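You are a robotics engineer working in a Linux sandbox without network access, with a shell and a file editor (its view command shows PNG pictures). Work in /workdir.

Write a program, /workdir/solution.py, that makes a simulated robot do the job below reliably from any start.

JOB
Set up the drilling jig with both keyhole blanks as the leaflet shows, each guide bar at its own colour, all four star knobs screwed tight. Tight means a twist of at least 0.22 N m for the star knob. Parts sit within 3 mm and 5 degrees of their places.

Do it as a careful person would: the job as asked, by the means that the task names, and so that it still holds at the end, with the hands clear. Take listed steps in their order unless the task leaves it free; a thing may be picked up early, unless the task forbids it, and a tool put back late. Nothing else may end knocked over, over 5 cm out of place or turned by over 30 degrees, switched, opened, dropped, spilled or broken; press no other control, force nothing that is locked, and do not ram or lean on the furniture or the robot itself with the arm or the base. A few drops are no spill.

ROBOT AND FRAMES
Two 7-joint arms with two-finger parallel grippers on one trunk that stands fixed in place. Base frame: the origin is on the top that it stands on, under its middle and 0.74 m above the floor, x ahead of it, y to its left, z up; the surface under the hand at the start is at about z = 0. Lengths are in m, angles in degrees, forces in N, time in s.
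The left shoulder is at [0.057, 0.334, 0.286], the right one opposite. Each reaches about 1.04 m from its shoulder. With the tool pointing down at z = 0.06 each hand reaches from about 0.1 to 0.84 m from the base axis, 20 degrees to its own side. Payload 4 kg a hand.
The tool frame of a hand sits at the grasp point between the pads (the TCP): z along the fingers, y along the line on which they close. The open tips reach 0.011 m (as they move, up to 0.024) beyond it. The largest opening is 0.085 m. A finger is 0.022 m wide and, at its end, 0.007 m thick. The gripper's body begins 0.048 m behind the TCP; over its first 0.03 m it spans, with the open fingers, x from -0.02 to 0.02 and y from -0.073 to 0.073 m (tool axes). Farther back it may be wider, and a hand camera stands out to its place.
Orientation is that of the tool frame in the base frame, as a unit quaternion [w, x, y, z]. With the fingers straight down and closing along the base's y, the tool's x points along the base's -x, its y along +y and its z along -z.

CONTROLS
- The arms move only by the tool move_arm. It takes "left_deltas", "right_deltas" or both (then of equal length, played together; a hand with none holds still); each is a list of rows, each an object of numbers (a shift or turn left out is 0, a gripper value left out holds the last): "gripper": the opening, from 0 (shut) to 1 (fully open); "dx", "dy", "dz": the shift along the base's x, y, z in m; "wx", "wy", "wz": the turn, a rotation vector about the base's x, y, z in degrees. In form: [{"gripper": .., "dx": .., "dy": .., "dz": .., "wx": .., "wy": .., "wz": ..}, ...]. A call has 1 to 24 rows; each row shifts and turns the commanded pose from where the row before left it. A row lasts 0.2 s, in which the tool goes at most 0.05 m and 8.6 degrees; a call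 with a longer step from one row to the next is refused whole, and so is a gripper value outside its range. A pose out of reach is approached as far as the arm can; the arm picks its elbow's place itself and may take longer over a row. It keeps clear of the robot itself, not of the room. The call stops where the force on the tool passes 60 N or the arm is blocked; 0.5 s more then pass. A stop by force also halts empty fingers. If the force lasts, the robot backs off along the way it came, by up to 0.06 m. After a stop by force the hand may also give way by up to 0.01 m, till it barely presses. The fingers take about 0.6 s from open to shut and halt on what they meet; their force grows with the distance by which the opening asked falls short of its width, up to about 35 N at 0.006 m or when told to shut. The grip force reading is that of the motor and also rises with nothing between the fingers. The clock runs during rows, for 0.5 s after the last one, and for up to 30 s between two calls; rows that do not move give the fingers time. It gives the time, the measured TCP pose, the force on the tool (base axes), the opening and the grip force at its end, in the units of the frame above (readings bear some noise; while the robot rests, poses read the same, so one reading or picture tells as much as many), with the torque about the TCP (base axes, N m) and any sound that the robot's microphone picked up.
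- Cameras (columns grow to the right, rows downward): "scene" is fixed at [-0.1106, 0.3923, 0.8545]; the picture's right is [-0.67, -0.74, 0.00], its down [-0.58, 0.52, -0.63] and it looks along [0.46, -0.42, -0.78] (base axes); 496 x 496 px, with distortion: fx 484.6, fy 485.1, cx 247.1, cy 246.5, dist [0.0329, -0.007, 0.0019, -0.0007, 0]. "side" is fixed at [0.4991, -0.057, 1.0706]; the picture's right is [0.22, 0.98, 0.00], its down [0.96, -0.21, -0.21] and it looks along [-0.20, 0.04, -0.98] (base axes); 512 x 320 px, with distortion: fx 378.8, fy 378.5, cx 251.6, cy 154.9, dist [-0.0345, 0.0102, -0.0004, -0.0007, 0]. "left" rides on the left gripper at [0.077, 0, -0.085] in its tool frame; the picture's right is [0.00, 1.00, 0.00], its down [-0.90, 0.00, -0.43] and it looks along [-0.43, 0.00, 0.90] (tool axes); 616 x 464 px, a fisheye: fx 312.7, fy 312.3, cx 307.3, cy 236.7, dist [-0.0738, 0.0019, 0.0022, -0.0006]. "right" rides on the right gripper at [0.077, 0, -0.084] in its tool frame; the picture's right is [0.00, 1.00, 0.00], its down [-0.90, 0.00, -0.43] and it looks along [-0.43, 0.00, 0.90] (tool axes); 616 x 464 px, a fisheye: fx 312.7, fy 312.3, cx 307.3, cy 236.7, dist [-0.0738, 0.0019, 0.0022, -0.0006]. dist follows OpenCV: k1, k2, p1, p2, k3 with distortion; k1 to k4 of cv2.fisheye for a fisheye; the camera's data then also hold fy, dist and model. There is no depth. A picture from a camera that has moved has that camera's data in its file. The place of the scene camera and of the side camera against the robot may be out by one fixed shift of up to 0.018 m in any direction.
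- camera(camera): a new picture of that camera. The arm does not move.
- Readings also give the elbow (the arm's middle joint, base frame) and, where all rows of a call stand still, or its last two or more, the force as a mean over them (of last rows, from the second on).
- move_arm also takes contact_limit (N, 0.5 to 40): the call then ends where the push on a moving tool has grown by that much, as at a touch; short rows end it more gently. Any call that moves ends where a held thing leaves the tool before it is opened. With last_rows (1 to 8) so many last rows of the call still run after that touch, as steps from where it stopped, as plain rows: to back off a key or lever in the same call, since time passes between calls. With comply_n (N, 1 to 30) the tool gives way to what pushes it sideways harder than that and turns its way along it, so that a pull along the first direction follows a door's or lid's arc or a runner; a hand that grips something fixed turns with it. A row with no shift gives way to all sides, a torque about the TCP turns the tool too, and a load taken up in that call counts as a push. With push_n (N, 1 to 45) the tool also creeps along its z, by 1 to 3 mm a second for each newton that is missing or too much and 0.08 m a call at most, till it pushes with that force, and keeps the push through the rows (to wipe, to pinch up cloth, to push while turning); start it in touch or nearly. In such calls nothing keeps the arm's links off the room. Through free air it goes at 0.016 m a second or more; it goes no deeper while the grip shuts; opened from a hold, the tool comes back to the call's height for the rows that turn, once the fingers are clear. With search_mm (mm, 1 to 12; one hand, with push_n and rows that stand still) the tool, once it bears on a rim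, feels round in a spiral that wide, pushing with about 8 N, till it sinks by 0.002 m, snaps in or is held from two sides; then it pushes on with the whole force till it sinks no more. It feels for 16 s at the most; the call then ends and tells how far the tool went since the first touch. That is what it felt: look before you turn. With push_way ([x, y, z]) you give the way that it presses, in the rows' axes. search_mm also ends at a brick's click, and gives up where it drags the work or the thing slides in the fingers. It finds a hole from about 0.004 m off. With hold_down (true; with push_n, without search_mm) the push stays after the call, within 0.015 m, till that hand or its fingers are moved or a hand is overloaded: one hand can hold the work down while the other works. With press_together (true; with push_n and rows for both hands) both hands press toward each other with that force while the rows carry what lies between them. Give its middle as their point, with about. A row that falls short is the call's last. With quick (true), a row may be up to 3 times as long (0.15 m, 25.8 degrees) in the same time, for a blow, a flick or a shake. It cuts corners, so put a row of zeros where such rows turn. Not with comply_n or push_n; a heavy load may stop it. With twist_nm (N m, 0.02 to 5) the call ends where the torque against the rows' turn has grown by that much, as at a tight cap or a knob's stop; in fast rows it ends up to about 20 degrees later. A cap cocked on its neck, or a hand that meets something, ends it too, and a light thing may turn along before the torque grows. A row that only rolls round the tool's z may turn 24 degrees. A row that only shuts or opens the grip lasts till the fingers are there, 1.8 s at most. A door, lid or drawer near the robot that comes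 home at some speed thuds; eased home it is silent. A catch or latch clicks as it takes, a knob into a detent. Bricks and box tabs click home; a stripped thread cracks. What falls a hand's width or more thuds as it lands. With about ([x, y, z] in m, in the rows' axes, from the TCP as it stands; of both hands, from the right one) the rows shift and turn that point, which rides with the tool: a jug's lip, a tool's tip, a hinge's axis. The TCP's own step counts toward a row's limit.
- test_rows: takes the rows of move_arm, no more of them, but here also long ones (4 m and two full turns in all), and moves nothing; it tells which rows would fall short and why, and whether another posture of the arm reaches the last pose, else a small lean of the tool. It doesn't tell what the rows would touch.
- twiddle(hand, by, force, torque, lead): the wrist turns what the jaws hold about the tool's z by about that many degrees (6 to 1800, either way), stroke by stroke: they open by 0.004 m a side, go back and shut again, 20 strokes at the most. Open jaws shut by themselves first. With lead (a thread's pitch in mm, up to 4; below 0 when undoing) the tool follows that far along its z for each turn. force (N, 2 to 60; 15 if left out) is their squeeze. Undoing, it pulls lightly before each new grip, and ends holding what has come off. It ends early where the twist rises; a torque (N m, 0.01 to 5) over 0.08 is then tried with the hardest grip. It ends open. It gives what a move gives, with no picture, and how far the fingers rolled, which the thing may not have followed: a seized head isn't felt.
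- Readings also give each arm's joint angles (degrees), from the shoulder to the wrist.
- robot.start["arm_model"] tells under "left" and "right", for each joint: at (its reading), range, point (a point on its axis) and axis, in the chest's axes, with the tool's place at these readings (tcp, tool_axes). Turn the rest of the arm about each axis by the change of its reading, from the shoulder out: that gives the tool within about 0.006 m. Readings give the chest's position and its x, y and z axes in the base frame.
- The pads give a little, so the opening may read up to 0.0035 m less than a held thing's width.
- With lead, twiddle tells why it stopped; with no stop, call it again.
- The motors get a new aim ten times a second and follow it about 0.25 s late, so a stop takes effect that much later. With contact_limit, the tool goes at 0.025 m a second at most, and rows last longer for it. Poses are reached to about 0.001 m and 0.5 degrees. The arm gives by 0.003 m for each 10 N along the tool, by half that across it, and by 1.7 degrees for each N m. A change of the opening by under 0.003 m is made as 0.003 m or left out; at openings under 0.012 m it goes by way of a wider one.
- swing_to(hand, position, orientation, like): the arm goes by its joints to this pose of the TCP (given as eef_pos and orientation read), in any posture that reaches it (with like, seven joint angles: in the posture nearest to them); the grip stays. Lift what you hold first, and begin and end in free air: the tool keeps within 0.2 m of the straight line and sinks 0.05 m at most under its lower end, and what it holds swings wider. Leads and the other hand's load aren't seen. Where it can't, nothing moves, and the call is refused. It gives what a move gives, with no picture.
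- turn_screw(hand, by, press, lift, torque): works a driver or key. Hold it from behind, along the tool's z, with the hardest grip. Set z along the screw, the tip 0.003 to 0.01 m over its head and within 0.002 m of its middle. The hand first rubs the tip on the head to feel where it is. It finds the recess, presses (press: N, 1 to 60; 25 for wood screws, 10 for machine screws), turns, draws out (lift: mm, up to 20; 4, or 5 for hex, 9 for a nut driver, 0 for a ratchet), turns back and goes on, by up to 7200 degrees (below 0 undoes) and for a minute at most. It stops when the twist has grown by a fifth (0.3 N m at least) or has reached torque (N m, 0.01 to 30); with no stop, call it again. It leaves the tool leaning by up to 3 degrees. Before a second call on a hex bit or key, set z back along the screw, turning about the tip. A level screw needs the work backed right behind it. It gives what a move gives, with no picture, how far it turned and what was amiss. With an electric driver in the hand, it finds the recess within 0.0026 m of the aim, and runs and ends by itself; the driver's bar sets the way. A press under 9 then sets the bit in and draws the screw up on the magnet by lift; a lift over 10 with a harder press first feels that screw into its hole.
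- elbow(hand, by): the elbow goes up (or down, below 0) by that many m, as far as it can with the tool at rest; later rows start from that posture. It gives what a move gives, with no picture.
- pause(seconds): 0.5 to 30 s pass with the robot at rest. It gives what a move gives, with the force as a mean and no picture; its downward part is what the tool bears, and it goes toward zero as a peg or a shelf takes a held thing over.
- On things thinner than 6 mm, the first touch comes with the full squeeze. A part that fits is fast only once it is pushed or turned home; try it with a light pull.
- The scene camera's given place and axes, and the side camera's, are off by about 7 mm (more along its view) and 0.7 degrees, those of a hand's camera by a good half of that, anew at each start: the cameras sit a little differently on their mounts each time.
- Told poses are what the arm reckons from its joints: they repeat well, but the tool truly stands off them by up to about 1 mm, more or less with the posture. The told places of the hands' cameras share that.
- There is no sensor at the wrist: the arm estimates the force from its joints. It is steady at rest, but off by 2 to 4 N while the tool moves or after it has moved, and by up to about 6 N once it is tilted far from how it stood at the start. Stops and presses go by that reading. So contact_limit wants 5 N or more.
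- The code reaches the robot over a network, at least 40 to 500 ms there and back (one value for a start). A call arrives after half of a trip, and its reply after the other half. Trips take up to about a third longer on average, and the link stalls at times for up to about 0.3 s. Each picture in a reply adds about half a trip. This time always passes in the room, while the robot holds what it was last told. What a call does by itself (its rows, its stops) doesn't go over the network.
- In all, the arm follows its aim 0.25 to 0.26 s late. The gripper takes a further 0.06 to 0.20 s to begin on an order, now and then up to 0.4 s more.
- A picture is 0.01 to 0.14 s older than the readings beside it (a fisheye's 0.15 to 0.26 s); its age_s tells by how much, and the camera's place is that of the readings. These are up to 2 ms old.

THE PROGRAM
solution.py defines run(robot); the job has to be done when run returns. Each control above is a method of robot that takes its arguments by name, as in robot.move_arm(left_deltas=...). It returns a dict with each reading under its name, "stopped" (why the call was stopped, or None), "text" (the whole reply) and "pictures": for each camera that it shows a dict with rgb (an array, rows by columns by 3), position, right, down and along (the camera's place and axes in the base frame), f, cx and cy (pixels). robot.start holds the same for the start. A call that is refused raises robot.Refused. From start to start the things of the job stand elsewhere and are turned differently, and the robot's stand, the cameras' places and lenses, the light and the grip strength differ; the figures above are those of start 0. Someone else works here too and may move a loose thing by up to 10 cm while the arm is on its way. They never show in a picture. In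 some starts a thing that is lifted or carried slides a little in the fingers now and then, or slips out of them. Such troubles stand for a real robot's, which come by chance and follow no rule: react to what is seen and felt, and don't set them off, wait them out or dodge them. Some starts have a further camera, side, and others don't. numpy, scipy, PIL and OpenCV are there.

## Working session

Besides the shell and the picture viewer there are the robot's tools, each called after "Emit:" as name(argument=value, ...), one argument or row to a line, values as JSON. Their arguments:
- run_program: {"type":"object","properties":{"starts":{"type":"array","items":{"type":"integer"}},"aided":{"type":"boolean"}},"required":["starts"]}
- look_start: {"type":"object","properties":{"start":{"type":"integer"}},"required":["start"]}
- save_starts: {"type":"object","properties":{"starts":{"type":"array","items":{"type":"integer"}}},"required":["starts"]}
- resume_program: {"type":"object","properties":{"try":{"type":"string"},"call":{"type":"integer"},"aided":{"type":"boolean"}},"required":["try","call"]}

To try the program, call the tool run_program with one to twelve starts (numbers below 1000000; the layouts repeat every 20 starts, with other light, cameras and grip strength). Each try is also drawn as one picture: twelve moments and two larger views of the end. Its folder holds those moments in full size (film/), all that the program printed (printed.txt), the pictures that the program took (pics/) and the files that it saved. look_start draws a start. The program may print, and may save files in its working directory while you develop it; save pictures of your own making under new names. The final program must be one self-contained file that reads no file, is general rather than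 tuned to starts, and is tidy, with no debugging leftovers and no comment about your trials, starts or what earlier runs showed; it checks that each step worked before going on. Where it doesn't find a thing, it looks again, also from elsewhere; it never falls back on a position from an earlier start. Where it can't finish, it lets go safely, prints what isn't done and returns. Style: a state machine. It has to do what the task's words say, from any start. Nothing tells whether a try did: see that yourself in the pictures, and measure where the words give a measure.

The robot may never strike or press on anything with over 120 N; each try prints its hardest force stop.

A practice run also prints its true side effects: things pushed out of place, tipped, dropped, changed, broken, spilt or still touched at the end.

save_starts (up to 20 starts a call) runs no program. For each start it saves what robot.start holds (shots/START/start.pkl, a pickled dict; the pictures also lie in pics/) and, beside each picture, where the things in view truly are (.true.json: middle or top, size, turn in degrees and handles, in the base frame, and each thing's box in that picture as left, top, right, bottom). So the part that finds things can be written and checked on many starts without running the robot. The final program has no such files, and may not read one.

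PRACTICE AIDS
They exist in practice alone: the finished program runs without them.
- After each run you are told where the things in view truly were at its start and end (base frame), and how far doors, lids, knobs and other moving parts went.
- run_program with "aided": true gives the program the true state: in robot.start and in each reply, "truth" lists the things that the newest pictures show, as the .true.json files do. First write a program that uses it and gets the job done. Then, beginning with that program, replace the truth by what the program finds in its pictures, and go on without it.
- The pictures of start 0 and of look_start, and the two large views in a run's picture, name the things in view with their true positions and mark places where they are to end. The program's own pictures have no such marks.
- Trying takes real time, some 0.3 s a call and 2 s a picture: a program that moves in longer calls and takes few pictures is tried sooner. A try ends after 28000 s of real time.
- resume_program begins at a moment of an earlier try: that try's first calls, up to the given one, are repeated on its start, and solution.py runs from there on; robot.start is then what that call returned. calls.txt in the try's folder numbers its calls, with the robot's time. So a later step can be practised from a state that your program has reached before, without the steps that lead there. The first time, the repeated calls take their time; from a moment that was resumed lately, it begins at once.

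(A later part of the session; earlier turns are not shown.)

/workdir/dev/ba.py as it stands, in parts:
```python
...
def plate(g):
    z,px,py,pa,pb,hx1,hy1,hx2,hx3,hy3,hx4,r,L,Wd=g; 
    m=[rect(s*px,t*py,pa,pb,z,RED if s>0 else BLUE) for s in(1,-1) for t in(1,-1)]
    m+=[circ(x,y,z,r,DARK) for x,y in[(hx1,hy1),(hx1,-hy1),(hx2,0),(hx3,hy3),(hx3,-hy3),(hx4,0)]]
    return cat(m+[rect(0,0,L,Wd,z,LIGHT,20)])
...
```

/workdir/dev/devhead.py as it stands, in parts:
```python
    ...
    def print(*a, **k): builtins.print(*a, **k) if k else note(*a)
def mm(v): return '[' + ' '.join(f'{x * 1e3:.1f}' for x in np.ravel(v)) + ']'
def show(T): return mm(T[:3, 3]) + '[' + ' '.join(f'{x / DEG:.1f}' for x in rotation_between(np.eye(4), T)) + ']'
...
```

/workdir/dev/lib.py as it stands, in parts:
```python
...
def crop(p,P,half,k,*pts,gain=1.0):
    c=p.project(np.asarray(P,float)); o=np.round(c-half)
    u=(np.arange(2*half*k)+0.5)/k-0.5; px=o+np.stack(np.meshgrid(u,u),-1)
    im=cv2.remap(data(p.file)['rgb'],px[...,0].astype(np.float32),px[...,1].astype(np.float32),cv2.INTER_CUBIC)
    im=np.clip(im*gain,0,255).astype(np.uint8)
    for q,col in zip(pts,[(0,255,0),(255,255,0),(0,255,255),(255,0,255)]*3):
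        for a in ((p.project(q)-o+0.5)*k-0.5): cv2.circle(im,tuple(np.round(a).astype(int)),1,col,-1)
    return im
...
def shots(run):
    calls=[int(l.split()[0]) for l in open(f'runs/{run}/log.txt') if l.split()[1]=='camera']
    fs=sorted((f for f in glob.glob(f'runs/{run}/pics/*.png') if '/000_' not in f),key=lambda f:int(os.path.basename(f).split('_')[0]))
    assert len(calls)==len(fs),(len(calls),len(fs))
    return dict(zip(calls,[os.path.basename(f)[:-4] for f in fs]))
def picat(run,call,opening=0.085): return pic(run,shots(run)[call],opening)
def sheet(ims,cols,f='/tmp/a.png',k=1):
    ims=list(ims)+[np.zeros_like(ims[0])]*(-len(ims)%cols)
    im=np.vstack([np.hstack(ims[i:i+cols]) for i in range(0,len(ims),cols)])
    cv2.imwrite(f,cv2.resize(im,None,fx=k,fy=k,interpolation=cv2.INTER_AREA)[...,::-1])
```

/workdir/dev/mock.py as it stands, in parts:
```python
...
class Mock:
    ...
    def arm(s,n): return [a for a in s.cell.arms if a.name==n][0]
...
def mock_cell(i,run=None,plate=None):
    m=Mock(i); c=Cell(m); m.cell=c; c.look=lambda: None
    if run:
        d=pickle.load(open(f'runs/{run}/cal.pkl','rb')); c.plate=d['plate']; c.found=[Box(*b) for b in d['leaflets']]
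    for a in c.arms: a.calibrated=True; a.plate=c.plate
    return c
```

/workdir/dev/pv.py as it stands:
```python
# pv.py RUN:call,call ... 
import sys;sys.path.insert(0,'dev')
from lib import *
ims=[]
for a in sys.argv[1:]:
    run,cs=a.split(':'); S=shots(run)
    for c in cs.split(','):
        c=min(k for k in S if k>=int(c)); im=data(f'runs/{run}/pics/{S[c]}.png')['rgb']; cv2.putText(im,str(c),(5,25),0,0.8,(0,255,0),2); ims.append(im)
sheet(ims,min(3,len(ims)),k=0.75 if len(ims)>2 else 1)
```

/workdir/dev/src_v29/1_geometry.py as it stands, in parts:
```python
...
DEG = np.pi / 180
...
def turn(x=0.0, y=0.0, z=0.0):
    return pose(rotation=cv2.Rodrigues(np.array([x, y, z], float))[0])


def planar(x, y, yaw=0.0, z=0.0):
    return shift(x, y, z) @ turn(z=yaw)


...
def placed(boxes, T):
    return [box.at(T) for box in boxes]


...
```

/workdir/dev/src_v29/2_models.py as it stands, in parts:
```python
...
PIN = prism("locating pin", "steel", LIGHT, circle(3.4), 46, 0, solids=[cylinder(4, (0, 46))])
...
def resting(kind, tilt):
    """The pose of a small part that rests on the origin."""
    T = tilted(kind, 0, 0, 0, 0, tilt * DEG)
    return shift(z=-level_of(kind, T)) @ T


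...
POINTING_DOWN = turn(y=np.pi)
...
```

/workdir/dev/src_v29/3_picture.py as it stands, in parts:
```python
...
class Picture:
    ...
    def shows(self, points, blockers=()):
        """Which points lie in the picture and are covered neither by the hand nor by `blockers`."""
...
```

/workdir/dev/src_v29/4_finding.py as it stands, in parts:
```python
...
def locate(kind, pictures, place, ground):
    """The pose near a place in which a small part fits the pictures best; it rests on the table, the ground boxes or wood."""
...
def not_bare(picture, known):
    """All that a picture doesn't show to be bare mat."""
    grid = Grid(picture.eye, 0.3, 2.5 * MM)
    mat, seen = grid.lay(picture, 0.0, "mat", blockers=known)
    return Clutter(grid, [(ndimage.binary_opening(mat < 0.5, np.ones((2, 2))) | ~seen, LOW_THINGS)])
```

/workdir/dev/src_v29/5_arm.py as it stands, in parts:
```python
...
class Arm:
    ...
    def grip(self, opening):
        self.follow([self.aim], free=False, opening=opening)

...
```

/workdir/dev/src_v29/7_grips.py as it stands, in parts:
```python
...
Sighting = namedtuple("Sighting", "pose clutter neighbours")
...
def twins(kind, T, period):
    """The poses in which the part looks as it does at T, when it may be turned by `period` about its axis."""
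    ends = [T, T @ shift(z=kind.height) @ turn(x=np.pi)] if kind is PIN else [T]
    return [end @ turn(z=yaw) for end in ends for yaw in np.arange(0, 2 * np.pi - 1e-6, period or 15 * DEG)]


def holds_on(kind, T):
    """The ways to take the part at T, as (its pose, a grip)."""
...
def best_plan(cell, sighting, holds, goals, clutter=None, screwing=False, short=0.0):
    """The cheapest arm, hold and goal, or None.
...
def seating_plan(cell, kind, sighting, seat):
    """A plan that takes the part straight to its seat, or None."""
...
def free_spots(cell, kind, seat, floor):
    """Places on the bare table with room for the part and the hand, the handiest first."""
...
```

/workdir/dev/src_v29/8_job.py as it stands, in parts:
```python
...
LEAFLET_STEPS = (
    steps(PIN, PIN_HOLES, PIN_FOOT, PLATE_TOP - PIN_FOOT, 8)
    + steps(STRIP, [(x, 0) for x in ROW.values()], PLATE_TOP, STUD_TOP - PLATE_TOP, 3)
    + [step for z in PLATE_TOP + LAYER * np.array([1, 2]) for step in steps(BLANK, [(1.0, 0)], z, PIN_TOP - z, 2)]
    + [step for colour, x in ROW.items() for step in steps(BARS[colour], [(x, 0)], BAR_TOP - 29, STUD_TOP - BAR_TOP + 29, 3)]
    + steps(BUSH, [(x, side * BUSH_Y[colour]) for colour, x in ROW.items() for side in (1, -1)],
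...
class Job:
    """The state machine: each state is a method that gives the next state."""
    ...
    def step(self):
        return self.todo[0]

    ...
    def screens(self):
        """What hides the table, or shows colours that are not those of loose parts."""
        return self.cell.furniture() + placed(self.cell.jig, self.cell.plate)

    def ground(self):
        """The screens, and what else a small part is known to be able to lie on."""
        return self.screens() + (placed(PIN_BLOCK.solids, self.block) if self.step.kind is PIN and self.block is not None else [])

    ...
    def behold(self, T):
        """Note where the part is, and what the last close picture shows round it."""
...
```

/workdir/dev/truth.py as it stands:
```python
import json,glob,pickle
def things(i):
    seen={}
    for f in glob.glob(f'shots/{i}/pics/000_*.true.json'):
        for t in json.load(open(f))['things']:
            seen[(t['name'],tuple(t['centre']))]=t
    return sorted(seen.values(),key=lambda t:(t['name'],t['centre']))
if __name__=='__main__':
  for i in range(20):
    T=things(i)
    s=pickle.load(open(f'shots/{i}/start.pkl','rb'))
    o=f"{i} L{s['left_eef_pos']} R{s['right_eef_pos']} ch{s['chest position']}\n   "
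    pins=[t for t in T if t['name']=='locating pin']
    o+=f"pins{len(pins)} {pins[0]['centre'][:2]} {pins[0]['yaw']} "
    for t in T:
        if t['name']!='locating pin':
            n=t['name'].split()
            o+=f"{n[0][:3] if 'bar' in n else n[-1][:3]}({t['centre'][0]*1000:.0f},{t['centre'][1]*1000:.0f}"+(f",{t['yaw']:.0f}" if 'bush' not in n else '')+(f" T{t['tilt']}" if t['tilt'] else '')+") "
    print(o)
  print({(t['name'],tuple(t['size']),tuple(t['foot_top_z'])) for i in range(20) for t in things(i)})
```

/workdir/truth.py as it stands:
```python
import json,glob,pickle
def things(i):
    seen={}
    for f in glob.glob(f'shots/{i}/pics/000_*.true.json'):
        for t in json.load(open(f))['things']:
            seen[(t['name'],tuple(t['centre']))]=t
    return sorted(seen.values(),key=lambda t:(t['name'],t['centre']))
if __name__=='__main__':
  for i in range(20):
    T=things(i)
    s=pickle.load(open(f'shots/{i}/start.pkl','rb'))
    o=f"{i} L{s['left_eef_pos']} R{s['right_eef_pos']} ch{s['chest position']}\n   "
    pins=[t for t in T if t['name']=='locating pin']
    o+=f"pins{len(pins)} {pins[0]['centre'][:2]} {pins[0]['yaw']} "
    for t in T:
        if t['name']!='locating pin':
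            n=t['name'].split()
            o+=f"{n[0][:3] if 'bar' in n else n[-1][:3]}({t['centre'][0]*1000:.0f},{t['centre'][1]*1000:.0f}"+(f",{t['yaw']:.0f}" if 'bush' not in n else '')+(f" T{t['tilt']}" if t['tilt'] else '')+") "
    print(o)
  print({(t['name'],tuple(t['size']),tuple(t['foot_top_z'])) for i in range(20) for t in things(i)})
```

Emit:
run_program(
  starts=[83,87,94,86,80,81,82,84,85,88,89,91],
)

```text
start 83: the simulator could not run this start; take another

start 87: the program ran to its end; ended at 1726 s after 721 calls; force stops 0; side effects: none; picture: runs/029_start87/film.png
truly, at the start (base frame, m): locating pin middle [0.462, 0.011, 0.028], turned -90.0 degrees; locating pin middle [0.462, -0.025, 0.028], turned -90.0 degrees; locating pin middle [0.462, -0.061, 0.028], turned -90.0 degrees; locating pin middle [0.498, 0.011, 0.028], turned -90.0 degrees; locating pin middle [0.498, -0.025, 0.028], turned -90.0 degrees; locating pin middle [0.498, -0.061, 0.028], turned -90.0 degrees; backing strip middle [0.071, -0.231, 0.005], turned -179.0 degrees; keyhole blank middle [0.3, 0.083, 0.023], turned -90.0 degrees; blue guide bar middle [0.333, -0.345, 0.014], turned -91.0 degrees; drill bush middle [0.409, 0.054, 0.011], turned -124.0 degrees; drill bush middle [0.379, -0.462, 0.011], turned -28.0 degrees; backing strip middle [0.238, -0.384, 0.005], turned -72.0 degrees; keyhole blank middle [0.3, 0.207, 0.023], turned 90.0 degrees; red guide bar middle [0.391, -0.331, 0.014], turned -90.0 degrees; drill bush middle [0.514, -0.252, 0.008], turned -1.0 degrees; drill bush middle [0.177, -0.089, 0.011], turned 72.0 degrees
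truly, at the end (base frame, m): locating pin middle [0.243, -0.11, 0.028], turned -74.0 degrees; locating pin middle [0.386, -0.11, 0.028], turned -90.0 degrees; locating pin middle [0.386, -0.053, 0.028], turned -90.0 degrees; locating pin middle [0.475, -0.043, 0.023], turned 142.0 degrees; locating pin middle [0.386, -0.167, 0.028], turned -76.0 degrees; locating pin middle [0.244, -0.066, 0.028], turned -60.0 degrees; backing strip middle [0.071, -0.231, 0.005], turned -179.0 degrees; keyhole blank middle [0.3, 0.083, 0.023], turned -90.0 degrees; blue guide bar middle [0.333, -0.345, 0.014], turned -91.0 degrees; drill bush middle [0.409, 0.054, 0.011], turned -124.0 degrees; drill bush middle [0.379, -0.462, 0.011], turned -28.0 degrees; backing strip middle [0.238, -0.384, 0.005], turned -72.0 degrees; keyhole blank middle [0.3, 0.207, 0.023], turned 90.0 degrees; red guide bar middle [0.391, -0.331, 0.014], turned -90.0 degrees; drill bush middle [0.514, -0.252, 0.008], turned -1.0 degrees; drill bush middle [0.177, -0.089, 0.011], turned 72.0 degrees
left 15 cpu 576

start 94: the program ran to its end; ended at 3190 s after 798 calls; force stops 0; side effects: none; picture: runs/029_start94/film.png
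truly, at the start (base frame, m): locating pin middle [0.462, 0.211, 0.028], turned -90.0 degrees; locating pin middle [0.462, 0.175, 0.028], turned -90.0 degrees; locating pin middle [0.462, 0.139, 0.028], turned -90.0 degrees; locating pin middle [0.498, 0.211, 0.028], turned -90.0 degrees; locating pin middle [0.498, 0.175, 0.028], turned -90.0 degrees; locating pin middle [0.498, 0.139, 0.028], turned -90.0 degrees; backing strip middle [0.141, -0.192, 0.005], turned 34.0 degrees; keyhole blank middle [0.3, 0.283, 0.023], turned -90.0 degrees; blue guide bar middle [0.342, -0.15, 0.014], turned -90.0 degrees; drill bush middle [0.137, 0.056, 0.011], turned -47.0 degrees; drill bush middle [0.342, -0.029, 0.011], turned -146.0 degrees; backing strip middle [0.269, -0.172, 0.005], turned -93.0 degrees; keyhole blank middle [0.3, 0.407, 0.023], turned 90.0 degrees; red guide bar middle [0.399, -0.157, 0.014], turned -83.0 degrees; drill bush middle [0.424, 0.268, 0.011], turned 17.0 degrees; drill bush middle [0.276, 0.229, 0.008], turned 3.0 degrees
truly, at the end (base frame, m): locating pin middle [0.244, 0.135, 0.028], turned -117.0 degrees; locating pin middle [0.386, 0.033, 0.028], turned -119.0 degrees; locating pin middle [0.386, 0.147, 0.028], turned -30.0 degrees; locating pin middle [0.387, 0.09, 0.028], turned -104.0 degrees; locating pin middle [0.244, 0.045, 0.028], turned -119.0 degrees; locating pin middle [0.242, 0.089, 0.028], turned -119.0 degrees; backing strip middle [0.362, 0.091, 0.023], turned 90.0 degrees; keyhole blank middle [0.314, 0.091, 0.033], turned -90.0 degrees; blue guide bar middle [0.267, 0.089, 0.042], turned -90.0 degrees; drill bush middle [0.267, 0.053, 0.059], turned 76.0 degrees; drill bush middle [0.361, 0.134, 0.058],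 turned -125.0 degrees; backing strip middle [0.267, 0.089, 0.023], turned -90.0 degrees; keyhole blank middle [0.316, 0.09, 0.042], turned -90.0 degrees; red guide bar middle [0.361, 0.089, 0.042], turned -90.0 degrees; drill bush middle [0.274, 0.116, 0.065], turned 32.0 degrees; drill bush middle [0.361, 0.045, 0.058], turned -46.0 degrees
left 0 cpu 464

start 86: the simulator could not run this start; take another

start 80: the program ran to its end; ended at 2418 s after 632 calls; force stops 0; side effects: none; picture: runs/029_start80/film.png
truly, at the start (base frame, m): locating pin middle [0.462, 0.111, 0.028], turned -90.0 degrees; locating pin middle [0.462, 0.075, 0.028], turned -90.0 degrees; locating pin middle [0.462, 0.039, 0.028], turned -90.0 degrees; locating pin middle [0.498, 0.111, 0.028], turned -90.0 degrees; locating pin middle [0.498, 0.075, 0.028], turned -90.0 degrees; locating pin middle [0.498, 0.039, 0.028], turned -90.0 degrees; backing strip middle [0.209, -0.243, 0.005], turned 91.0 degrees; keyhole blank middle [0.3, 0.183, 0.023], turned -90.0 degrees; blue guide bar middle [0.342, -0.25, 0.014], turned -90.0 degrees; drill bush middle [0.413, 0.299, 0.011], turned -158.0 degrees; drill bush middle [0.437, -0.312, 0.011], turned 65.0 degrees; backing strip middle [0.27, -0.265, 0.005], turned -89.0 degrees; keyhole blank middle [0.3, 0.307, 0.023], turned 90.0 degrees; red guide bar middle [0.39, -0.255, 0.014], turned -90.0 degrees; drill bush middle [0.304, -0.213, 0.011], turned -100.0 degrees; drill bush middle [0.561, -0.273, 0.011], turned 125.0 degrees
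truly, at the end (base frame, m): locating pin middle [0.242, -0.01, 0.028], turned -74.0 degrees; locating pin middle [0.244, -0.055, 0.028], turned -119.0 degrees; locating pin middle [0.386, 0.047, 0.028], turned -120.0 degrees; locating pin middle [0.386, -0.01, 0.028], turned -91.0 degrees; locating pin middle [0.386, -0.067, 0.028], turned -75.0 degrees; locating pin middle [0.244, 0.035, 0.028], turned -60.0 degrees; backing strip middle [0.361, -0.01, 0.023], turned 90.0 degrees; keyhole blank middle [0.316, -0.01, 0.033], turned -90.0 degrees; blue guide bar middle [0.268, -0.009, 0.042], turned -90.0 degrees; drill bush middle [0.362, -0.056, 0.058], turned 156.0 degrees; drill bush middle [0.267, 0.027, 0.058], turned 127.0 degrees; backing strip middle [0.266, -0.009, 0.023], turned -90.0 degrees; keyhole blank middle [0.317, -0.01, 0.042], turned -90.0 degrees; red guide bar middle [0.361, -0.01, 0.042], turned -90.0 degrees; drill bush middle [0.362, 0.035, 0.058], turned -90.0 degrees; drill bush middle [0.268, -0.046, 0.058], turned 168.0 degrees
left 0 cpu 237

start 81: the simulator could not run this start; take another

start 82: the program ran to its end; ended at 2165 s after 617 calls; force stops 0; side effects: none; picture: runs/029_start82/film.png
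truly, at the start (base frame, m): locating pin middle [0.462, 0.211, 0.028], turned -90.0 degrees; locating pin middle [0.462, 0.175, 0.028], turned -90.0 degrees; locating pin middle [0.462, 0.139, 0.028], turned -90.0 degrees; locating pin middle [0.498, 0.211, 0.028], turned -90.0 degrees; locating pin middle [0.498, 0.175, 0.028], turned -90.0 degrees; locating pin middle [0.498, 0.139, 0.028], turned -90.0 degrees; backing strip middle [0.242, -0.192, 0.005], turned 78.0 degrees; keyhole blank middle [0.3, 0.283, 0.023], turned -90.0 degrees; blue guide bar middle [0.326, -0.197, 0.014], turned -78.0 degrees; drill bush middle [0.261, -0.055, 0.011], turned -104.0 degrees; drill bush middle [0.371, -0.036, 0.011], turned -130.0 degrees; backing strip middle [0.075, -0.17, 0.005], turned 132.0 degrees; keyhole blank middle [0.3, 0.407, 0.023], turned 90.0 degrees; red guide bar middle [0.399, -0.158, 0.014], turned -84.0 degrees; drill bush middle [0.171, -0.04, 0.011], turned 67.0 degrees; drill bush middle [0.435, 0.333, 0.011], turned -113.0 degrees
truly, at the end (base frame, m): locating pin middle [0.244, 0.045, 0.028], turned -104.0 degrees; locating pin middle [0.386, 0.033, 0.028], turned -105.0 degrees; locating pin middle [0.387, 0.09, 0.028], turned -105.0 degrees; locating pin middle [0.386, 0.147, 0.028], turned -30.0 degrees; locating pin middle [0.244, 0.135, 0.028], turned -120.0 degrees; locating pin middle [0.242, 0.09, 0.028], turned -119.0 degrees; backing strip middle [0.361, 0.09, 0.023], turned 90.0 degrees; keyhole blank middle [0.315, 0.089, 0.033], turned -90.0 degrees; blue guide bar middle [0.268, 0.089, 0.042], turned -90.0 degrees; drill bush middle [0.362, 0.135, 0.058], turned -71.0 degrees; drill bush middle [0.267, 0.127, 0.058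], turned -130.0 degrees; backing strip middle [0.268, 0.091, 0.023], turned 90.0 degrees; keyhole blank middle [0.317, 0.089, 0.042], turned -90.0 degrees; red guide bar middle [0.361, 0.09, 0.042], turned -90.0 degrees; drill bush middle [0.362, 0.044, 0.058], turned 101.0 degrees; drill bush middle [0.268, 0.052, 0.058], turned -171.0 degrees
left 0 cpu 234

start 84: the program ran to its end; ended at 2535 s after 686 calls; force stops 0; side effects: none; picture: runs/029_start84/film.png
truly, at the start (base frame, m): locating pin middle [0.412, 0.111, 0.028], turned -90.0 degrees; locating pin middle [0.412, 0.075, 0.028], turned -90.0 degrees; locating pin middle [0.412, 0.039, 0.028], turned -90.0 degrees; locating pin middle [0.448, 0.111, 0.028], turned -90.0 degrees; locating pin middle [0.448, 0.075, 0.028], turned -90.0 degrees; locating pin middle [0.448, 0.039, 0.028], turned -90.0 degrees; backing strip middle [0.02, -0.233, 0.005], turned 177.0 degrees; keyhole blank middle [0.25, 0.183, 0.023], turned -90.0 degrees; blue guide bar middle [0.282, -0.233, 0.014], turned -91.0 degrees; drill bush middle [0.459, 0.211, 0.011], turned 148.0 degrees; drill bush middle [0.124, -0.143, 0.011], turned -24.0 degrees; backing strip middle [0.16, -0.28, 0.005], turned -96.0 degrees; keyhole blank middle [0.25, 0.307, 0.023], turned 90.0 degrees; red guide bar middle [0.373, -0.369, 0.014], turned -68.0 degrees; drill bush middle [0.427, 0.166, 0.011], turned 105.0 degrees; drill bush middle [0.451, 0.004, 0.011], turned -113.0 degrees
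truly, at the end (base frame, m): locating pin middle [0.192, -0.01, 0.028], turned -75.0 degrees; locating pin middle [0.194, -0.055, 0.028], turned -75.0 degrees; locating pin middle [0.336, -0.01, 0.028], turned -90.0 degrees; locating pin middle [0.336, 0.047, 0.028], turned -60.0 degrees; locating pin middle [0.336, -0.067, 0.028], turned -90.0 degrees; locating pin middle [0.194, 0.035, 0.028], turned -60.0 degrees; backing strip middle [0.216, -0.011, 0.023], turned -90.0 degrees; keyhole blank middle [0.265, -0.01, 0.033], turned -90.0 degrees; blue guide bar middle [0.217, -0.01, 0.042], turned -90.0 degrees; drill bush middle [0.217, -0.048, 0.058], turned 106.0 degrees; drill bush middle [0.31, 0.034, 0.058], turned -2.0 degrees; backing strip middle [0.312, -0.01, 0.023], turned -90.0 degrees; keyhole blank middle [0.265, -0.01, 0.042], turned -90.0 degrees; red guide bar middle [0.311, -0.011, 0.042], turned -90.0 degrees; drill bush middle [0.218, 0.027, 0.058], turned 63.0 degrees; drill bush middle [0.311, -0.057, 0.058], turned -136.0 degrees
left 0 cpu 293

start 85: the program ran to its end; ended at 2312 s after 671 calls; force stops 0; side effects: none; picture: runs/029_start85/film.png
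truly, at the start (base frame, m): locating pin middle [0.462, 0.211, 0.028], turned -90.0 degrees; locating pin middle [0.462, 0.175, 0.028], turned -90.0 degrees; locating pin middle [0.462, 0.139, 0.028], turned -90.0 degrees; locating pin middle [0.498, 0.211, 0.028], turned -90.0 degrees; locating pin middle [0.498, 0.175, 0.028], turned -90.0 degrees; locating pin middle [0.498, 0.139, 0.028], turned -90.0 degrees; backing strip middle [0.157, -0.179, 0.005], turned -25.0 degrees; keyhole blank middle [0.3, 0.283, 0.023], turned -90.0 degrees; blue guide bar middle [0.34, -0.17, 0.014], turned -95.0 degrees; drill bush middle [0.44, -0.192, 0.011], turned -49.0 degrees; drill bush middle [0.138, -0.004, 0.011], turned 140.0 degrees; backing strip middle [0.282, -0.15, 0.005], turned -90.0 degrees; keyhole blank middle [0.3, 0.407, 0.023], turned 90.0 degrees; red guide bar middle [0.396, -0.161, 0.014], turned -91.0 degrees; drill bush middle [0.44, 0.349, 0.011], turned 31.0 degrees; drill bush middle [0.424, 0.191, 0.011], turned 49.0 degrees
truly, at the end (base frame, m): locating pin middle [0.244, 0.135, 0.028], turned -119.0 degrees; locating pin middle [0.386, 0.033, 0.028], turned -120.0 degrees; locating pin middle [0.386, 0.147, 0.028], turned -30.0 degrees; locating pin middle [0.386, 0.09, 0.028], turned -105.0 degrees; locating pin middle [0.242, 0.09, 0.028], turned -119.0 degrees; locating pin middle [0.244, 0.045, 0.028], turned -120.0 degrees; backing strip middle [0.268, 0.09, 0.023], turned 90.0 degrees; keyhole blank middle [0.314, 0.09, 0.033], turned -90.0 degrees; blue guide bar middle [0.267, 0.09, 0.042], turned -90.0 degrees; drill bush middle [0.362, 0.046, 0.058], turned 27.0 degrees; drill bush middle [0.267, 0.128, 0.058], turned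 122.0 degrees; backing strip middle [0.361, 0.091, 0.023], turned -90.0 degrees; keyhole blank middle [0.316, 0.09, 0.042], turned -90.0 degrees; red guide bar middle [0.362, 0.091, 0.042], turned -90.0 degrees; drill bush middle [0.268, 0.053, 0.058], turned -24.0 degrees; drill bush middle [0.361, 0.136, 0.058], turned 32.0 degrees
left 0 cpu 261

start 88: the simulator could not run this start; take another

start 89: the program ran to its end; ended at 2386 s after 619 calls; force stops 0; side effects: none; picture: runs/029_start89/film.png
truly, at the start (base frame, m): locating pin middle [0.462, 0.111, 0.028], turned -90.0 degrees; locating pin middle [0.462, 0.075, 0.028], turned -90.0 degrees; locating pin middle [0.462, 0.039, 0.028], turned -90.0 degrees; locating pin middle [0.498, 0.111, 0.028], turned -90.0 degrees; locating pin middle [0.498, 0.075, 0.028], turned -90.0 degrees; locating pin middle [0.498, 0.039, 0.028], turned -90.0 degrees; backing strip middle [0.112, -0.199, 0.005], turned -167.0 degrees; keyhole blank middle [0.3, 0.183, 0.023], turned -90.0 degrees; blue guide bar middle [0.335, -0.337, 0.014], turned 93.0 degrees; drill bush middle [0.181, 0.014, 0.011], turned -47.0 degrees; drill bush middle [0.428, -0.382, 0.011], turned 135.0 degrees; backing strip middle [0.26, -0.268, 0.005], turned -100.0 degrees; keyhole blank middle [0.3, 0.307, 0.023], turned 90.0 degrees; red guide bar middle [0.385, -0.274, 0.014], turned -90.0 degrees; drill bush middle [0.432, -0.068, 0.011], turned -91.0 degrees; drill bush middle [0.2, -0.03, 0.011], turned 50.0 degrees
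truly, at the end (base frame, m): locating pin middle [0.244, -0.054, 0.028], turned -90.0 degrees; locating pin middle [0.244, 0.035, 0.028], turned -75.0 degrees; locating pin middle [0.386, -0.067, 0.028], turned -74.0 degrees; locating pin middle [0.386, 0.047, 0.028], turned -121.0 degrees; locating pin middle [0.387, -0.01, 0.028], turned -90.0 degrees; locating pin middle [0.242, -0.01, 0.028], turned -75.0 degrees; backing strip middle [0.362, -0.01, 0.023], turned -90.0 degrees; keyhole blank middle [0.316, -0.01, 0.033], turned -90.0 degrees; blue guide bar middle [0.268, -0.01, 0.042], turned 90.0 degrees; drill bush middle [0.362, -0.054, 0.058], turned -76.0 degrees; drill bush middle [0.268, -0.046, 0.058], turned -157.0 degrees; backing strip middle [0.266, -0.011, 0.023], turned -90.0 degrees; keyhole blank middle [0.317, -0.009, 0.042], turned -90.0 degrees; red guide bar middle [0.361, -0.009, 0.042], turned -90.0 degrees; drill bush middle [0.362, 0.037, 0.058], turned -93.0 degrees; drill bush middle [0.267, 0.028, 0.058], turned 45.0 degrees
left 0 cpu 253

start 91: the program ran to its end; ended at 2395 s after 669 calls; force stops 0; side effects: none; picture: runs/029_start91/film.png
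truly, at the start (base frame, m): locating pin middle [0.462, 0.111, 0.028], turned -90.0 degrees; locating pin middle [0.462, 0.075, 0.028], turned -90.0 degrees; locating pin middle [0.462, 0.039, 0.028], turned -90.0 degrees; locating pin middle [0.498, 0.111, 0.028], turned -90.0 degrees; locating pin middle [0.498, 0.075, 0.028], turned -90.0 degrees; locating pin middle [0.498, 0.039, 0.028], turned -90.0 degrees; backing strip middle [0.175, -0.31, 0.005], turned -86.0 degrees; keyhole blank middle [0.3, 0.183, 0.023], turned -90.0 degrees; blue guide bar middle [0.34, -0.29, 0.014], turned -82.0 degrees; drill bush middle [0.419, 0.236, 0.011], turned 105.0 degrees; drill bush middle [0.425, -0.034, 0.011], turned 14.0 degrees; backing strip middle [0.275, -0.283, 0.005], turned -86.0 degrees; keyhole blank middle [0.3, 0.307, 0.023], turned 90.0 degrees; red guide bar middle [0.407, -0.253, 0.014], turned -89.0 degrees; drill bush middle [0.167, -0.178, 0.011], turned 111.0 degrees; drill bush middle [0.558, -0.227, 0.011], turned 152.0 degrees
truly, at the end (base frame, m): locating pin middle [0.244, 0.035, 0.028], turned -76.0 degrees; locating pin middle [0.244, -0.055, 0.028], turned -74.0 degrees; locating pin middle [0.242, -0.01, 0.028], turned -75.0 degrees; locating pin middle [0.386, 0.047, 0.028], turned -45.0 degrees; locating pin middle [0.387, -0.01, 0.028], turned -94.0 degrees; locating pin middle [0.386, -0.067, 0.028], turned -89.0 degrees; backing strip middle [0.267, -0.01, 0.023], turned 90.0 degrees; keyhole blank middle [0.317, -0.009, 0.033], turned -90.0 degrees; blue guide bar middle [0.267, -0.01, 0.042], turned -90.0 degrees; drill bush middle [0.267, 0.027, 0.058], turned 61.0 degrees; drill bush middle [0.362, 0.036, 0.058],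 turned 22.0 degrees; backing strip middle [0.362, -0.01, 0.023], turned -90.0 degrees; keyhole blank middle [0.317, -0.01, 0.042], turned -90.0 degrees; red guide bar middle [0.362, -0.01, 0.042], turned -90.0 degrees; drill bush middle [0.362, -0.055, 0.058], turned 130.0 degrees; drill bush middle [0.268, -0.047, 0.058], turned -163.0 degrees
left 0 cpu 244
```

```bash
cd /workdir; for s in 80 82 84 85 89 91; do echo "# $s"; dev/nv 029_start$s 260; done; echo; sed -n '/== 12/,/== 16/p' runs/029_start94/notes.txt | cut -c1-150 | grep -vE "^   (drill bush|again)"
```

```text
# 80
19 star knob call 586|START_THREAD: the thread hasn't caught|   recover call 609 at [267.6 -92.1 114.4][-0.6 0.3 150.3] open 30.4
# 82
11 blue guide bar call 353|PICK: the blue guide bar isn't where it was|   recover call 361 at [331.8 -219.2 94.0][0.4 0.3 101.8] open 31.3|
# 84
15 drill bush call 472|PICK: the fingers didn't close on the drill bush|   recover call 484 at [458.6 211.5 34.5][-0.3 -0.0 136.5] open 0.0|   studied 3 [500.6 260.0 8.3] tilt 90 level 0.7 0.91|   studied 3 [420.7 223.1 7.6] tilt 90 level 0.0 0.90|
# 85
13 drill bush call 411|PICK: the drill bush isn't where it was|   recover call 420 at [440.5 -193.0 85.8][0.6 -0.1 135.0] open 23.2|   studied 3 [388.1 -210.0 7.6] tilt 90 level 0.0 0.91|
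# 89
# 91

== 12 drill bush call 394
   studied 3 [341.0 -29.7 10.5] tilt 0 level 0.0 0.96
   plan left cost 5.2 grip [-7.0 0.0 35.1][0.0 -0.0 0.0]
   gripped 15.6 off [-0.5 -0.5 0.1][0.1 -0.2 -0.2]
   at seat [0.2 -0.3 0.2] 1.00 105 open 15.6 call 422
   down [-0.2 -0.2 0.1] [0.2 -0.0 0.4] F [0.1 2.9 1.7]
   felt -0.0 True
== 13 drill bush call 429
   studied 3 [274.7 229.1 7.6] tilt 88 level -0.0 0.93
   plan right cost 2.6 grip [-17.9 0.0 13.5][-127.3 -0.0 127.3] relay to [153.7 129.8 7.6][-110.4 29.6 110.4]
   gripped 15.2 off [-0.4 -0.1 0.5][0.1 -0.0 0.2]
   set down [-0.1 0.5 0.5]
   studied 3 [144.5 135.6 7.6] tilt 90 level 0.0 0.81
   plan right cost 3.2 grip [-20.0 -0.0 28.7][-108.3 -0.0 143.8]
   gripped 15.6 off [-0.2 0.1 0.6][0.1 -0.3 0.1]
   at seat [1.1 0.3 0.1] 0.89 84 open 15.6 call 497
   down [-0.0 0.1 -0.0] [-0.4 0.4 8.6] F [ 1.  -1.   0.8]
   down [-0.0 0.1 -0.0] [-0.6 0.3 8.6] F [ 0.8 -0.7  0.1]
   searched [1.2 0.1 0.0] [-0.2 -2.6 -1.3] F [ 0.7 -2.1  2.8]
   down [1.3 -0.0 0.1] [-0.8 -2.7 -1.5] F [ 0.  -2.7  6. ]
   felt -0.1 True
== 14 drill bush call 509
   studied 3 [425.3 268.6 10.5] tilt 0 level 0.0 1.02
   plan right cost 3.0 grip [-0.0 0.0 35.1][0.0 -0.0 0.0]
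   gripped 16.0 off [0.1 0.3 -0.0][0.1 0.1 0.1]
   at seat [-0.0 -0.1 0.3] 0.99 159 open 16.0 call 537
   down [0.3 0.1 0.1] [0.3 0.4 -0.4] F [-0.9 -2.2  7.5]
   felt -0.1 True
== 15 drill bush call 544
   studied 3 [137.9 57.2 10.5] tilt 0 level 0.0 0.94
   plan right cost 2.4 grip [-0.0 0.0 35.1][0.0 -0.0 0.0]
   gripped 16.0 off [0.2 -0.2 -0.1][-0.2 0.1 0.1]
LINE_UP: stopped on the way: stopped (right hand): the held thing left the tool; the commanded pose is now the measured one
   recover call 569 at [233.5 59.0 125.9][-0.1 0.5 -26.3] open 0.0
   studied 3 [197.6 60.6 7.6] tilt 88 level -0.0 0.78
   plan right cost 6.0 grip [-20.0 -0.0 26.7][-108.3 -0.0 143.8]
   gripped 15.6 off [-0.2 0.2 0.2][0.1 0.0 -0.0]
   at seat [0.2 -1.8 -0.0] 0.95 58 open 15.6 call 606
   down [-0.1 -0.5 0.0] [0.4 -0.5 6.9] F [ 0.6 -1.4  1. ]
   down [-0.4 -0.3 -0.3] [0.3 -0.3 6.9] F [ 1.  -1.2  0.2]
   searched [0.0 -1.6 -2.3] [-0.8 0.4 2.4] F [ 0.7 -0.5  0. ]
   down [0.1 -1.6 -2.4] [-0.9 0.3 2.4] F [ 0.7 -1.4 -0.2]
   high 5.4
   high 1.7
   felt 1.1 True
== 16 star knob call 621
```

```bash
cd /workdir; dev/nv 029_start87 300 | head; sed -n '/== 5/,$p' runs/029_start87/notes.txt | cut -c1-150 | grep -vE "^   (locating pin|pin block).* 0\.[0-4]. " | head -90
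```

```text
1 locating pin call 94|LINE_UP: stopped on the way: stopped (right hand): the held thing left the tool; the commanded pose is now the measured one|   recover call 109 at [467.5 -28.2 144.1][-0.2 0.3 164.9] open 0.0|
5 locating pin call 210|no locating pin is known of; looking over the table again|   studied 3 [475.0 -43.7 23.9] tilt 90 level 20.2 0.97|MAKE_ROOM: no hand can take the locating pin from where it is|   recover call 295 at [120.6 69.4 280.8][10.1 9.2 -96.7] open 85.1|   studied 3 [380.8 -302.2 22.7]
== 5 locating pin call 210
   pin block [479.9 -24.9 0.0][-0.0 -0.0 -179.7] 0.95 86
no locating pin is known of; looking over the table again
   locating pin [490.7 -25.9 22.3][96.4 46.7 -96.4] 1.05 1
   locating pin [489.0 -25.5 22.3][95.9 47.2 -95.9] 1.02 1
   studied 3 [475.0 -43.7 23.9] tilt 90 level 20.2 0.97
MAKE_ROOM: no hand can take the locating pin from where it is
   recover call 295 at [120.6 69.4 280.8][10.1 9.2 -96.7] open 85.1
   locating pin [491.0 -25.5 22.3][96.1 47.0 -96.1] 1.04 1
   locating pin [381.4 2.0 3.7][127.0 0.7 -127.0] 0.58 1
   locating pin [505.0 -32.2 22.7][-69.0 69.4 69.0] 0.69 1
   locating pin [453.1 -176.6 3.7][69.6 69.1 -69.6] 0.67 1
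   locating pin [525.5 -176.2 3.7][69.4 69.2 -69.4] 0.79 1
   locating pin [395.9 -302.2 3.4][-41.0 55.7 64.4] 0.73 1
   locating pin [390.7 -285.9 0.0][0.0 0.0 -2.7] 0.84 1
   studied 3 [380.8 -302.2 22.7] tilt 90 level 19.0 0.33
STUDY: that is no locating pin, or it has been moved
   recover call 323 at [294.9 -199.7 100.7][-10.9 8.5 106.3] open 85.1
   locating pin [390.1 -285.9 0.0][0.0 0.0 5.5] 0.90 1
   locating pin [524.4 -172.8 3.7][70.0 68.8 -70.0] 0.69 1
   locating pin [524.3 -140.7 3.7][69.8 68.9 -69.8] 0.70 1
   locating pin [524.6 -213.1 3.7][-70.5 68.5 70.5] 0.50 1
   locating pin [396.2 -302.4 3.4][-41.6 55.4 65.2] 0.66 1
   locating pin [545.9 -190.3 3.7][69.4 69.2 -69.4] 0.98 1
   studied 1 [546.2 -226.4 3.7] tilt 90 level 0.0 0.97
MAKE_ROOM: no hand can take the locating pin from where it is
   recover call 367 at [524.5 -150.1 100.6][17.7 2.3 -164.6] open 85.1
   locating pin [524.4 -171.2 3.7][69.6 69.1 -69.6] 0.50 1
   locating pin [487.7 -23.3 22.3][95.2 47.9 -95.2] 1.03 1
   locating pin [545.6 -185.2 3.7][68.9 69.5 -68.9] 0.99 1
   studied 1 [545.9 -227.9 3.7] tilt 90 level 0.0 0.98
MAKE_ROOM: no hand can take the locating pin from where it is
   recover call 406 at [522.1 -137.8 100.7][17.9 1.2 -171.0] open 85.1
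   locating pin [524.4 -211.4 3.7][-69.6 69.1 69.6] 0.51 1
   locating pin [487.2 -23.2 22.3][94.9 48.3 -94.9] 1.04 1
   locating pin [545.9 -184.0 3.7][69.4 69.2 -69.4] 0.99 1
   studied 1 [545.9 -222.6 3.7] tilt 90 level 0.0 0.98
MAKE_ROOM: no hand can take the locating pin from where it is
   recover call 444 at [523.6 -113.9 101.5][-17.7 1.7 164.6] open 85.1
   locating pin [524.4 -173.2 3.7][69.6 69.1 -69.6] 0.50 1
   locating pin [546.2 -184.7 3.7][69.4 69.2 -69.4] 0.98 1
   studied 1 [546.2 -223.3 3.7] tilt 90 level 0.0 0.99
MAKE_ROOM: no hand can take the locating pin from where it is
   recover call 483 at [522.0 -135.7 101.4][18.4 1.0 -172.5] open 85.1
   locating pin [524.1 -213.2 3.7][-69.6 69.1 69.6] 0.51 1
   locating pin [487.1 -22.9 22.3][94.7 48.4 -94.7] 1.02 1
   locating pin [545.6 -182.2 3.7][68.9 69.5 -68.9] 1.00 1
   studied 1 [546.2 -223.2 3.7] tilt 90 level 0.0 0.97
MAKE_ROOM: no hand can take the locating pin from where it is
   recover call 522 at [520.0 -131.8 100.6][18.5 1.2 -174.7] open 85.1
   locating pin [524.2 -168.1 3.7][69.3 69.3 -69.3] 0.51 1
   locating pin [487.4 -23.3 22.3][95.2 47.9 -95.2] 1.04 1
   locating pin [545.6 -183.8 3.7][68.9 69.5 -68.9] 0.98 1
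   studied 1 [545.9 -223.3 3.7] tilt 90 level 0.0 0.98
MAKE_ROOM: no hand can take the locating pin from where it is
   recover call 561 at [521.5 -137.7 100.8][18.0 1.7 -169.9] open 85.1
   locating pin [524.4 -172.1 3.7][69.6 69.1 -69.6] 0.54 1
   locating pin [487.1 -22.7 22.3][94.7 48.4 -94.7] 1.02 1
   locating pin [545.9 -186.5 3.7][69.4 69.2 -69.4] 0.99 1
   studied 1 [546.2 -227.1 3.7] tilt 90 level 0.0 0.99
MAKE_ROOM: no hand can take the locating pin from where it is
   recover call 600 at [521.9 -129.5 100.6][-18.8 0.4 177.7] open 85.1
   locating pin [460.0 -60.3 22.3][-41.8 82.8 41.8] 1.02 1
   locating pin [546.0 -233.1 3.7][-69.6 69.1 69.6] 1.00 1
   studied 1 [546.2 -228.4 3.7] tilt 90 level 0.0 0.99
MAKE_ROOM: no hand can take the locating pin from where it is
   recover call 639 at [523.1 -127.6 101.6][-18.2 0.9 173.8] open 85.1
   locating pin [487.8 -23.2 22.3][95.2 47.9 -95.2] 1.04 1
   locating pin [545.7 -186.5 3.7][68.9 69.5 -68.9] 0.98 1
   studied 1 [546.3 -225.1 3.7] tilt 90 level 0.0 0.98
MAKE_ROOM: no hand can take the locating pin from where it is
   recover call 678 at [522.0 -136.6 100.5][17.7 0.9 -172.7] open 85.1
   locating pin [524.5 -211.4 3.7][-69.8 69.0 69.8] 0.51 1
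   locating pin [487.7 -24.0 22.3][95.9 47.2 -95.9] 1.03 1
   locating pin [545.6 -183.5 3.7][68.9 69.5 -68.9] 0.98 1
   studied 1 [545.9 -223.6 3.7] tilt 90 level 0.0 0.98
MAKE_ROOM: no hand can take the locating pin from where it is
   recover call 716 at [521.0 -135.7 101.1][18.6 1.4 -171.2] open 85.1
Not done: locating pin, backing strip, backing strip, keyhole blank, keyhole blank, red guide bar, blue guide bar, drill bush, drill bush, drill bush,
```

```bash
cd /workdir; awk '$2=="camera" && $1>535 {printf "%s ",$1}' runs/029_start94/log.txt; echo; dev/lg 029_start94 603 621 170; cat > /tmp/v.py <<'E'
import sys;sys.path.insert(0,'dev')
from lib import *
run='029_start94'; ims=[]
for n in shots(run):
    if n<535: continue
    p=picat(run,n); P=np.array([.267,.127,.062])
    if p.shows(P[None])[0] and np.linalg.norm(p.eye-P)<0.36:
        im=crop(p,P,50,2,gain=1.3); cv2.putText(im,str(n),(4,16),0,0.6,(0,255,0),2); ims.append(im)
sheet(ims[:21],7)
E
python3 /tmp/v.py
```

```text
537 548 553 558 563 575 580 585 590 595 606 625 630 635 640 649 664 669 674 684 693 709 714 719 729 739 758 763 768 773 783 
603 t=1883.5 swing_to hand: right position: [0.251 0.063 0.123]  -> [250.6 63.7 122.2] F [0.9 -2.1 -1.7] open 0.0156 
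604 t=1885.0 right: 1rows dz=-23.8 -> [251.4 63.8 99.2] F [0.0 -0.8 0.2] open 0.0156 
606 camera right
607 t=1889.5 right: 1rows dy=-2.1 dz=-8.7 -> [251.1 61.6 90.2] F [0.3 -1.4 0.2] open 0.0156 
608 t=1891.8 right: 5rows dz=-19.4 contact_limit: 8 -> [251.5 61.2 80.8] F [0.6 -1.4 1.0] open 0.0156 
609 t=1893.8 right: 3rows dz=-9.9 contact_limit: 8 -> [251.4 61.4 80.8] F [1.0 -1.2 0.2] open 0.0156 
610 t=1903.7 right: 2rows push_n: 12 push_way: [0 0 -1] search_mm: 4 -> [250.3 62.1 76.3] F [0.7 -0.5 0.0] open 0.0156 
611 t=1905.5 right: 2rows dz=-5.4 contact_limit: 8 -> [250.2 62.0 76.3] F [0.7 -1.4 -0.2] open 0.0156 
612 t=1907.8 right: 1rows g=0.24352941176470586 -> [250.2 62.1 76.3] F [0.4 -1.5 -1.2] open 0.0204 
613 t=1910.1 right: 4rows dz=35.0 -> [250.3 61.7 111.7] F [2.0 -1.3 -3.1] open 0.0204 
614 t=1912.2 right: 3rows dz=53.3 -> [250.4 61.2 165.2] F [0.0 -1.6 -1.9] open 0.0204 
615 t=1916.7 swing_to hand: right position: [0.268 0.054 0.165]  -> [268.3 53.6 165.2] F [-0.5 -0.8 -1.8] open 0.0204 
616 t=1918.6 right: 3rows dz=-55.8 g=0.0 -> [268.2 53.6 108.8] F [-0.2 -0.5 1.0] open 0.0 
617 t=1921.2 right: 6rows dz=-20.4 contact_limit: 6 -> [268.2 53.6 97.8] F [-1.5 -0.5 2.3] open 0.0 
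618 t=1924.7 right: 10rows push_n: 25 push_way: [0 0 -1] -> [269.9 57.1 94.1] F [-2.3 -2.7 23.8] open 0.0 
619 t=1928.0 right: 10rows push_n: 45 push_way: [0 0 -1] -> [270.1 57.1 93.5] F [-3.7 -8.2 45.8] open 0.0 
620 t=1929.9 right: 3rows dz=25.0 -> [268.0 53.4 95.6] F [0.2 -0.3 -1.0] open 0.0 
621 t=1931.8 right: 3rows dx=1.9 dy=3.4 dz=20.8 wx=0.7 -> [270.5 56.7 116.2] F [0.8 -1.1 -0.2] open 0.0 
```

View /tmp/a.png

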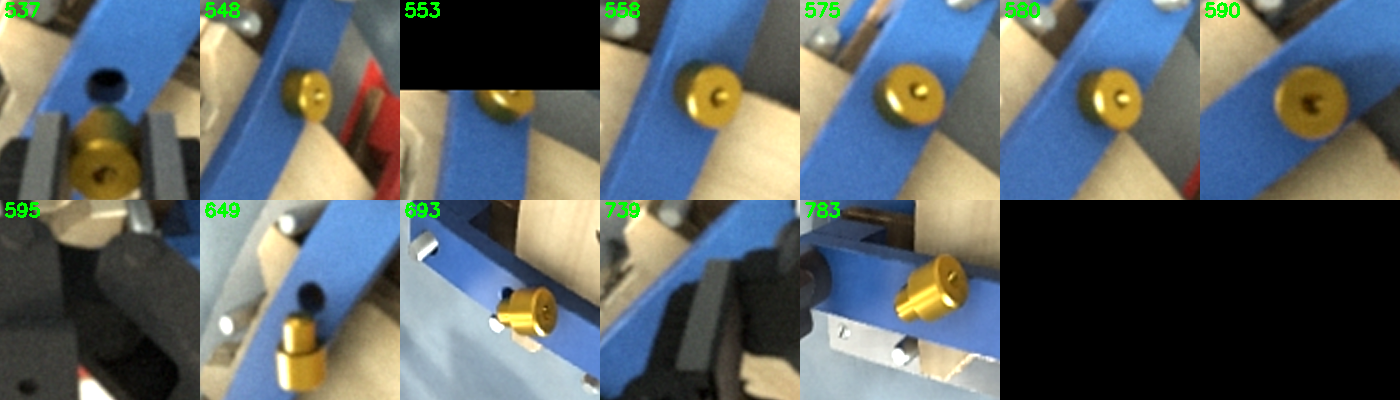

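```bash
cd /workdir; awk '$2=="camera" && $1>250 && $1<370 {printf "%s ",$1}' runs/029_start87/log.txt; echo; cat > dev/t38.py <<'E'
import sys;sys.path.insert(0,'dev')
from mock import *
run='029_start87'; c=mock_cell(7,run); c.leaflets=c.found
for s in LEAFLET_STEPS[:5]: c.jig=c.jig+placed(s.kind.solids,s.seat)
j=Job(c.robot); j.cell=c; j.todo=LEAFLET_STEPS[5:]; c.arm=c.arms[1]; j.block=planar(.4799,-.0249)
calls=[n for n in shots(run) if 250<n<296]; print(calls)
P=[picat(run,n) for n in calls[-8:-5]]; j.picture=P[0]
f=locate(PIN,P,np.array([.475,-.0437,.02]),j.ground()); T=f.pose; print(show(T),f.score); j.behold(T)
def sh(p): return p and (round(p.cost,1),p.arm.name,show(p.source@p.grip.tool@POINTING_DOWN),p.grip.width,show(p.goal))
H=holds_on(PIN,T); print(len(H), sh(best_plan(c,j.sighting,H,twins(PIN,T,0),j.sighting.clutter)))
seat=c.plate@j.step.seat; print(sh(seating_plan(c,PIN,j.sighting,seat)))
for n in calls[-5:-3]:
    floor=not_bare(picat(run,n),j.screens()); spots=free_spots(c,PIN,seat,floor); print([mm(s[:2,3]) for s in spots])
    for how in (0,1):
        G=[spots[0]@turn(z=y)@resting(PIN,90*how) for y in np.arange(0,360,30)*DEG]
        p=best_plan(c,j.sighting,H,G,floor); print(how,sh(p))
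        print('   on',[bool(seating_plan(c,PIN,Sighting(g,floor,[]),seat)) for g in G[:6]])
E
timeout 560 python3 -u dev/t38.py; python3 dev/pv.py 029_start87:$(awk '$2=="camera" && $1>255 && $1<275 {printf "%s,",$1}' runs/029_start87/log.txt | cut -d, -f1-2),$(awk '$2=="camera" && $1>352 && $1<368 {printf "%s,",$1}' runs/029_start87/log.txt | cut -d, -f1)
```

```text
254 258 263 268 273 278 282 286 291 295 299 303 308 313 318 323 328 333 338 343 348 353 357 362 367 
[254, 258, 263, 268, 273, 278, 282, 286, 291, 295]
[489.0 -25.2 24.5][95.9 47.2 -95.9] 0.9641854089462621
64 (np.float64(5.6), 'right', '[468.1 -52.3 46.3][-0.0 -0.0 -127.6]', np.float64(0.0079), '[489.0 -25.2 24.5][95.9 47.2 -95.9]')
None
['[486.8 142.2]', '[536.8 192.2]', '[436.8 142.2]', '[486.8 92.2]', '[586.8 192.2]']
0 None
   on [True, True, True, True, True, True]
1 (np.float64(3.4), 'right', '[468.1 -52.3 46.3][-0.0 -0.0 -127.6]', np.float64(0.0079), '[498.3 162.2 3.7][90.7 52.4 -90.7]')
   on [False, False, False, False, False, False]
['[263.5 -256.5]', '[463.5 -381.5]', '[488.5 -431.5]', '[513.5 -356.5]', '[438.5 -456.5]']
0 None
   on [True, True, True, True, True, True]
1 (np.float64(4.6), 'left', '[468.1 -52.3 46.3][0.0 -0.0 52.4]', np.float64(0.0079), '[283.4 -245.0 3.7][110.4 29.6 -110.4]')
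   on [False, False, False, False, False, False]
```

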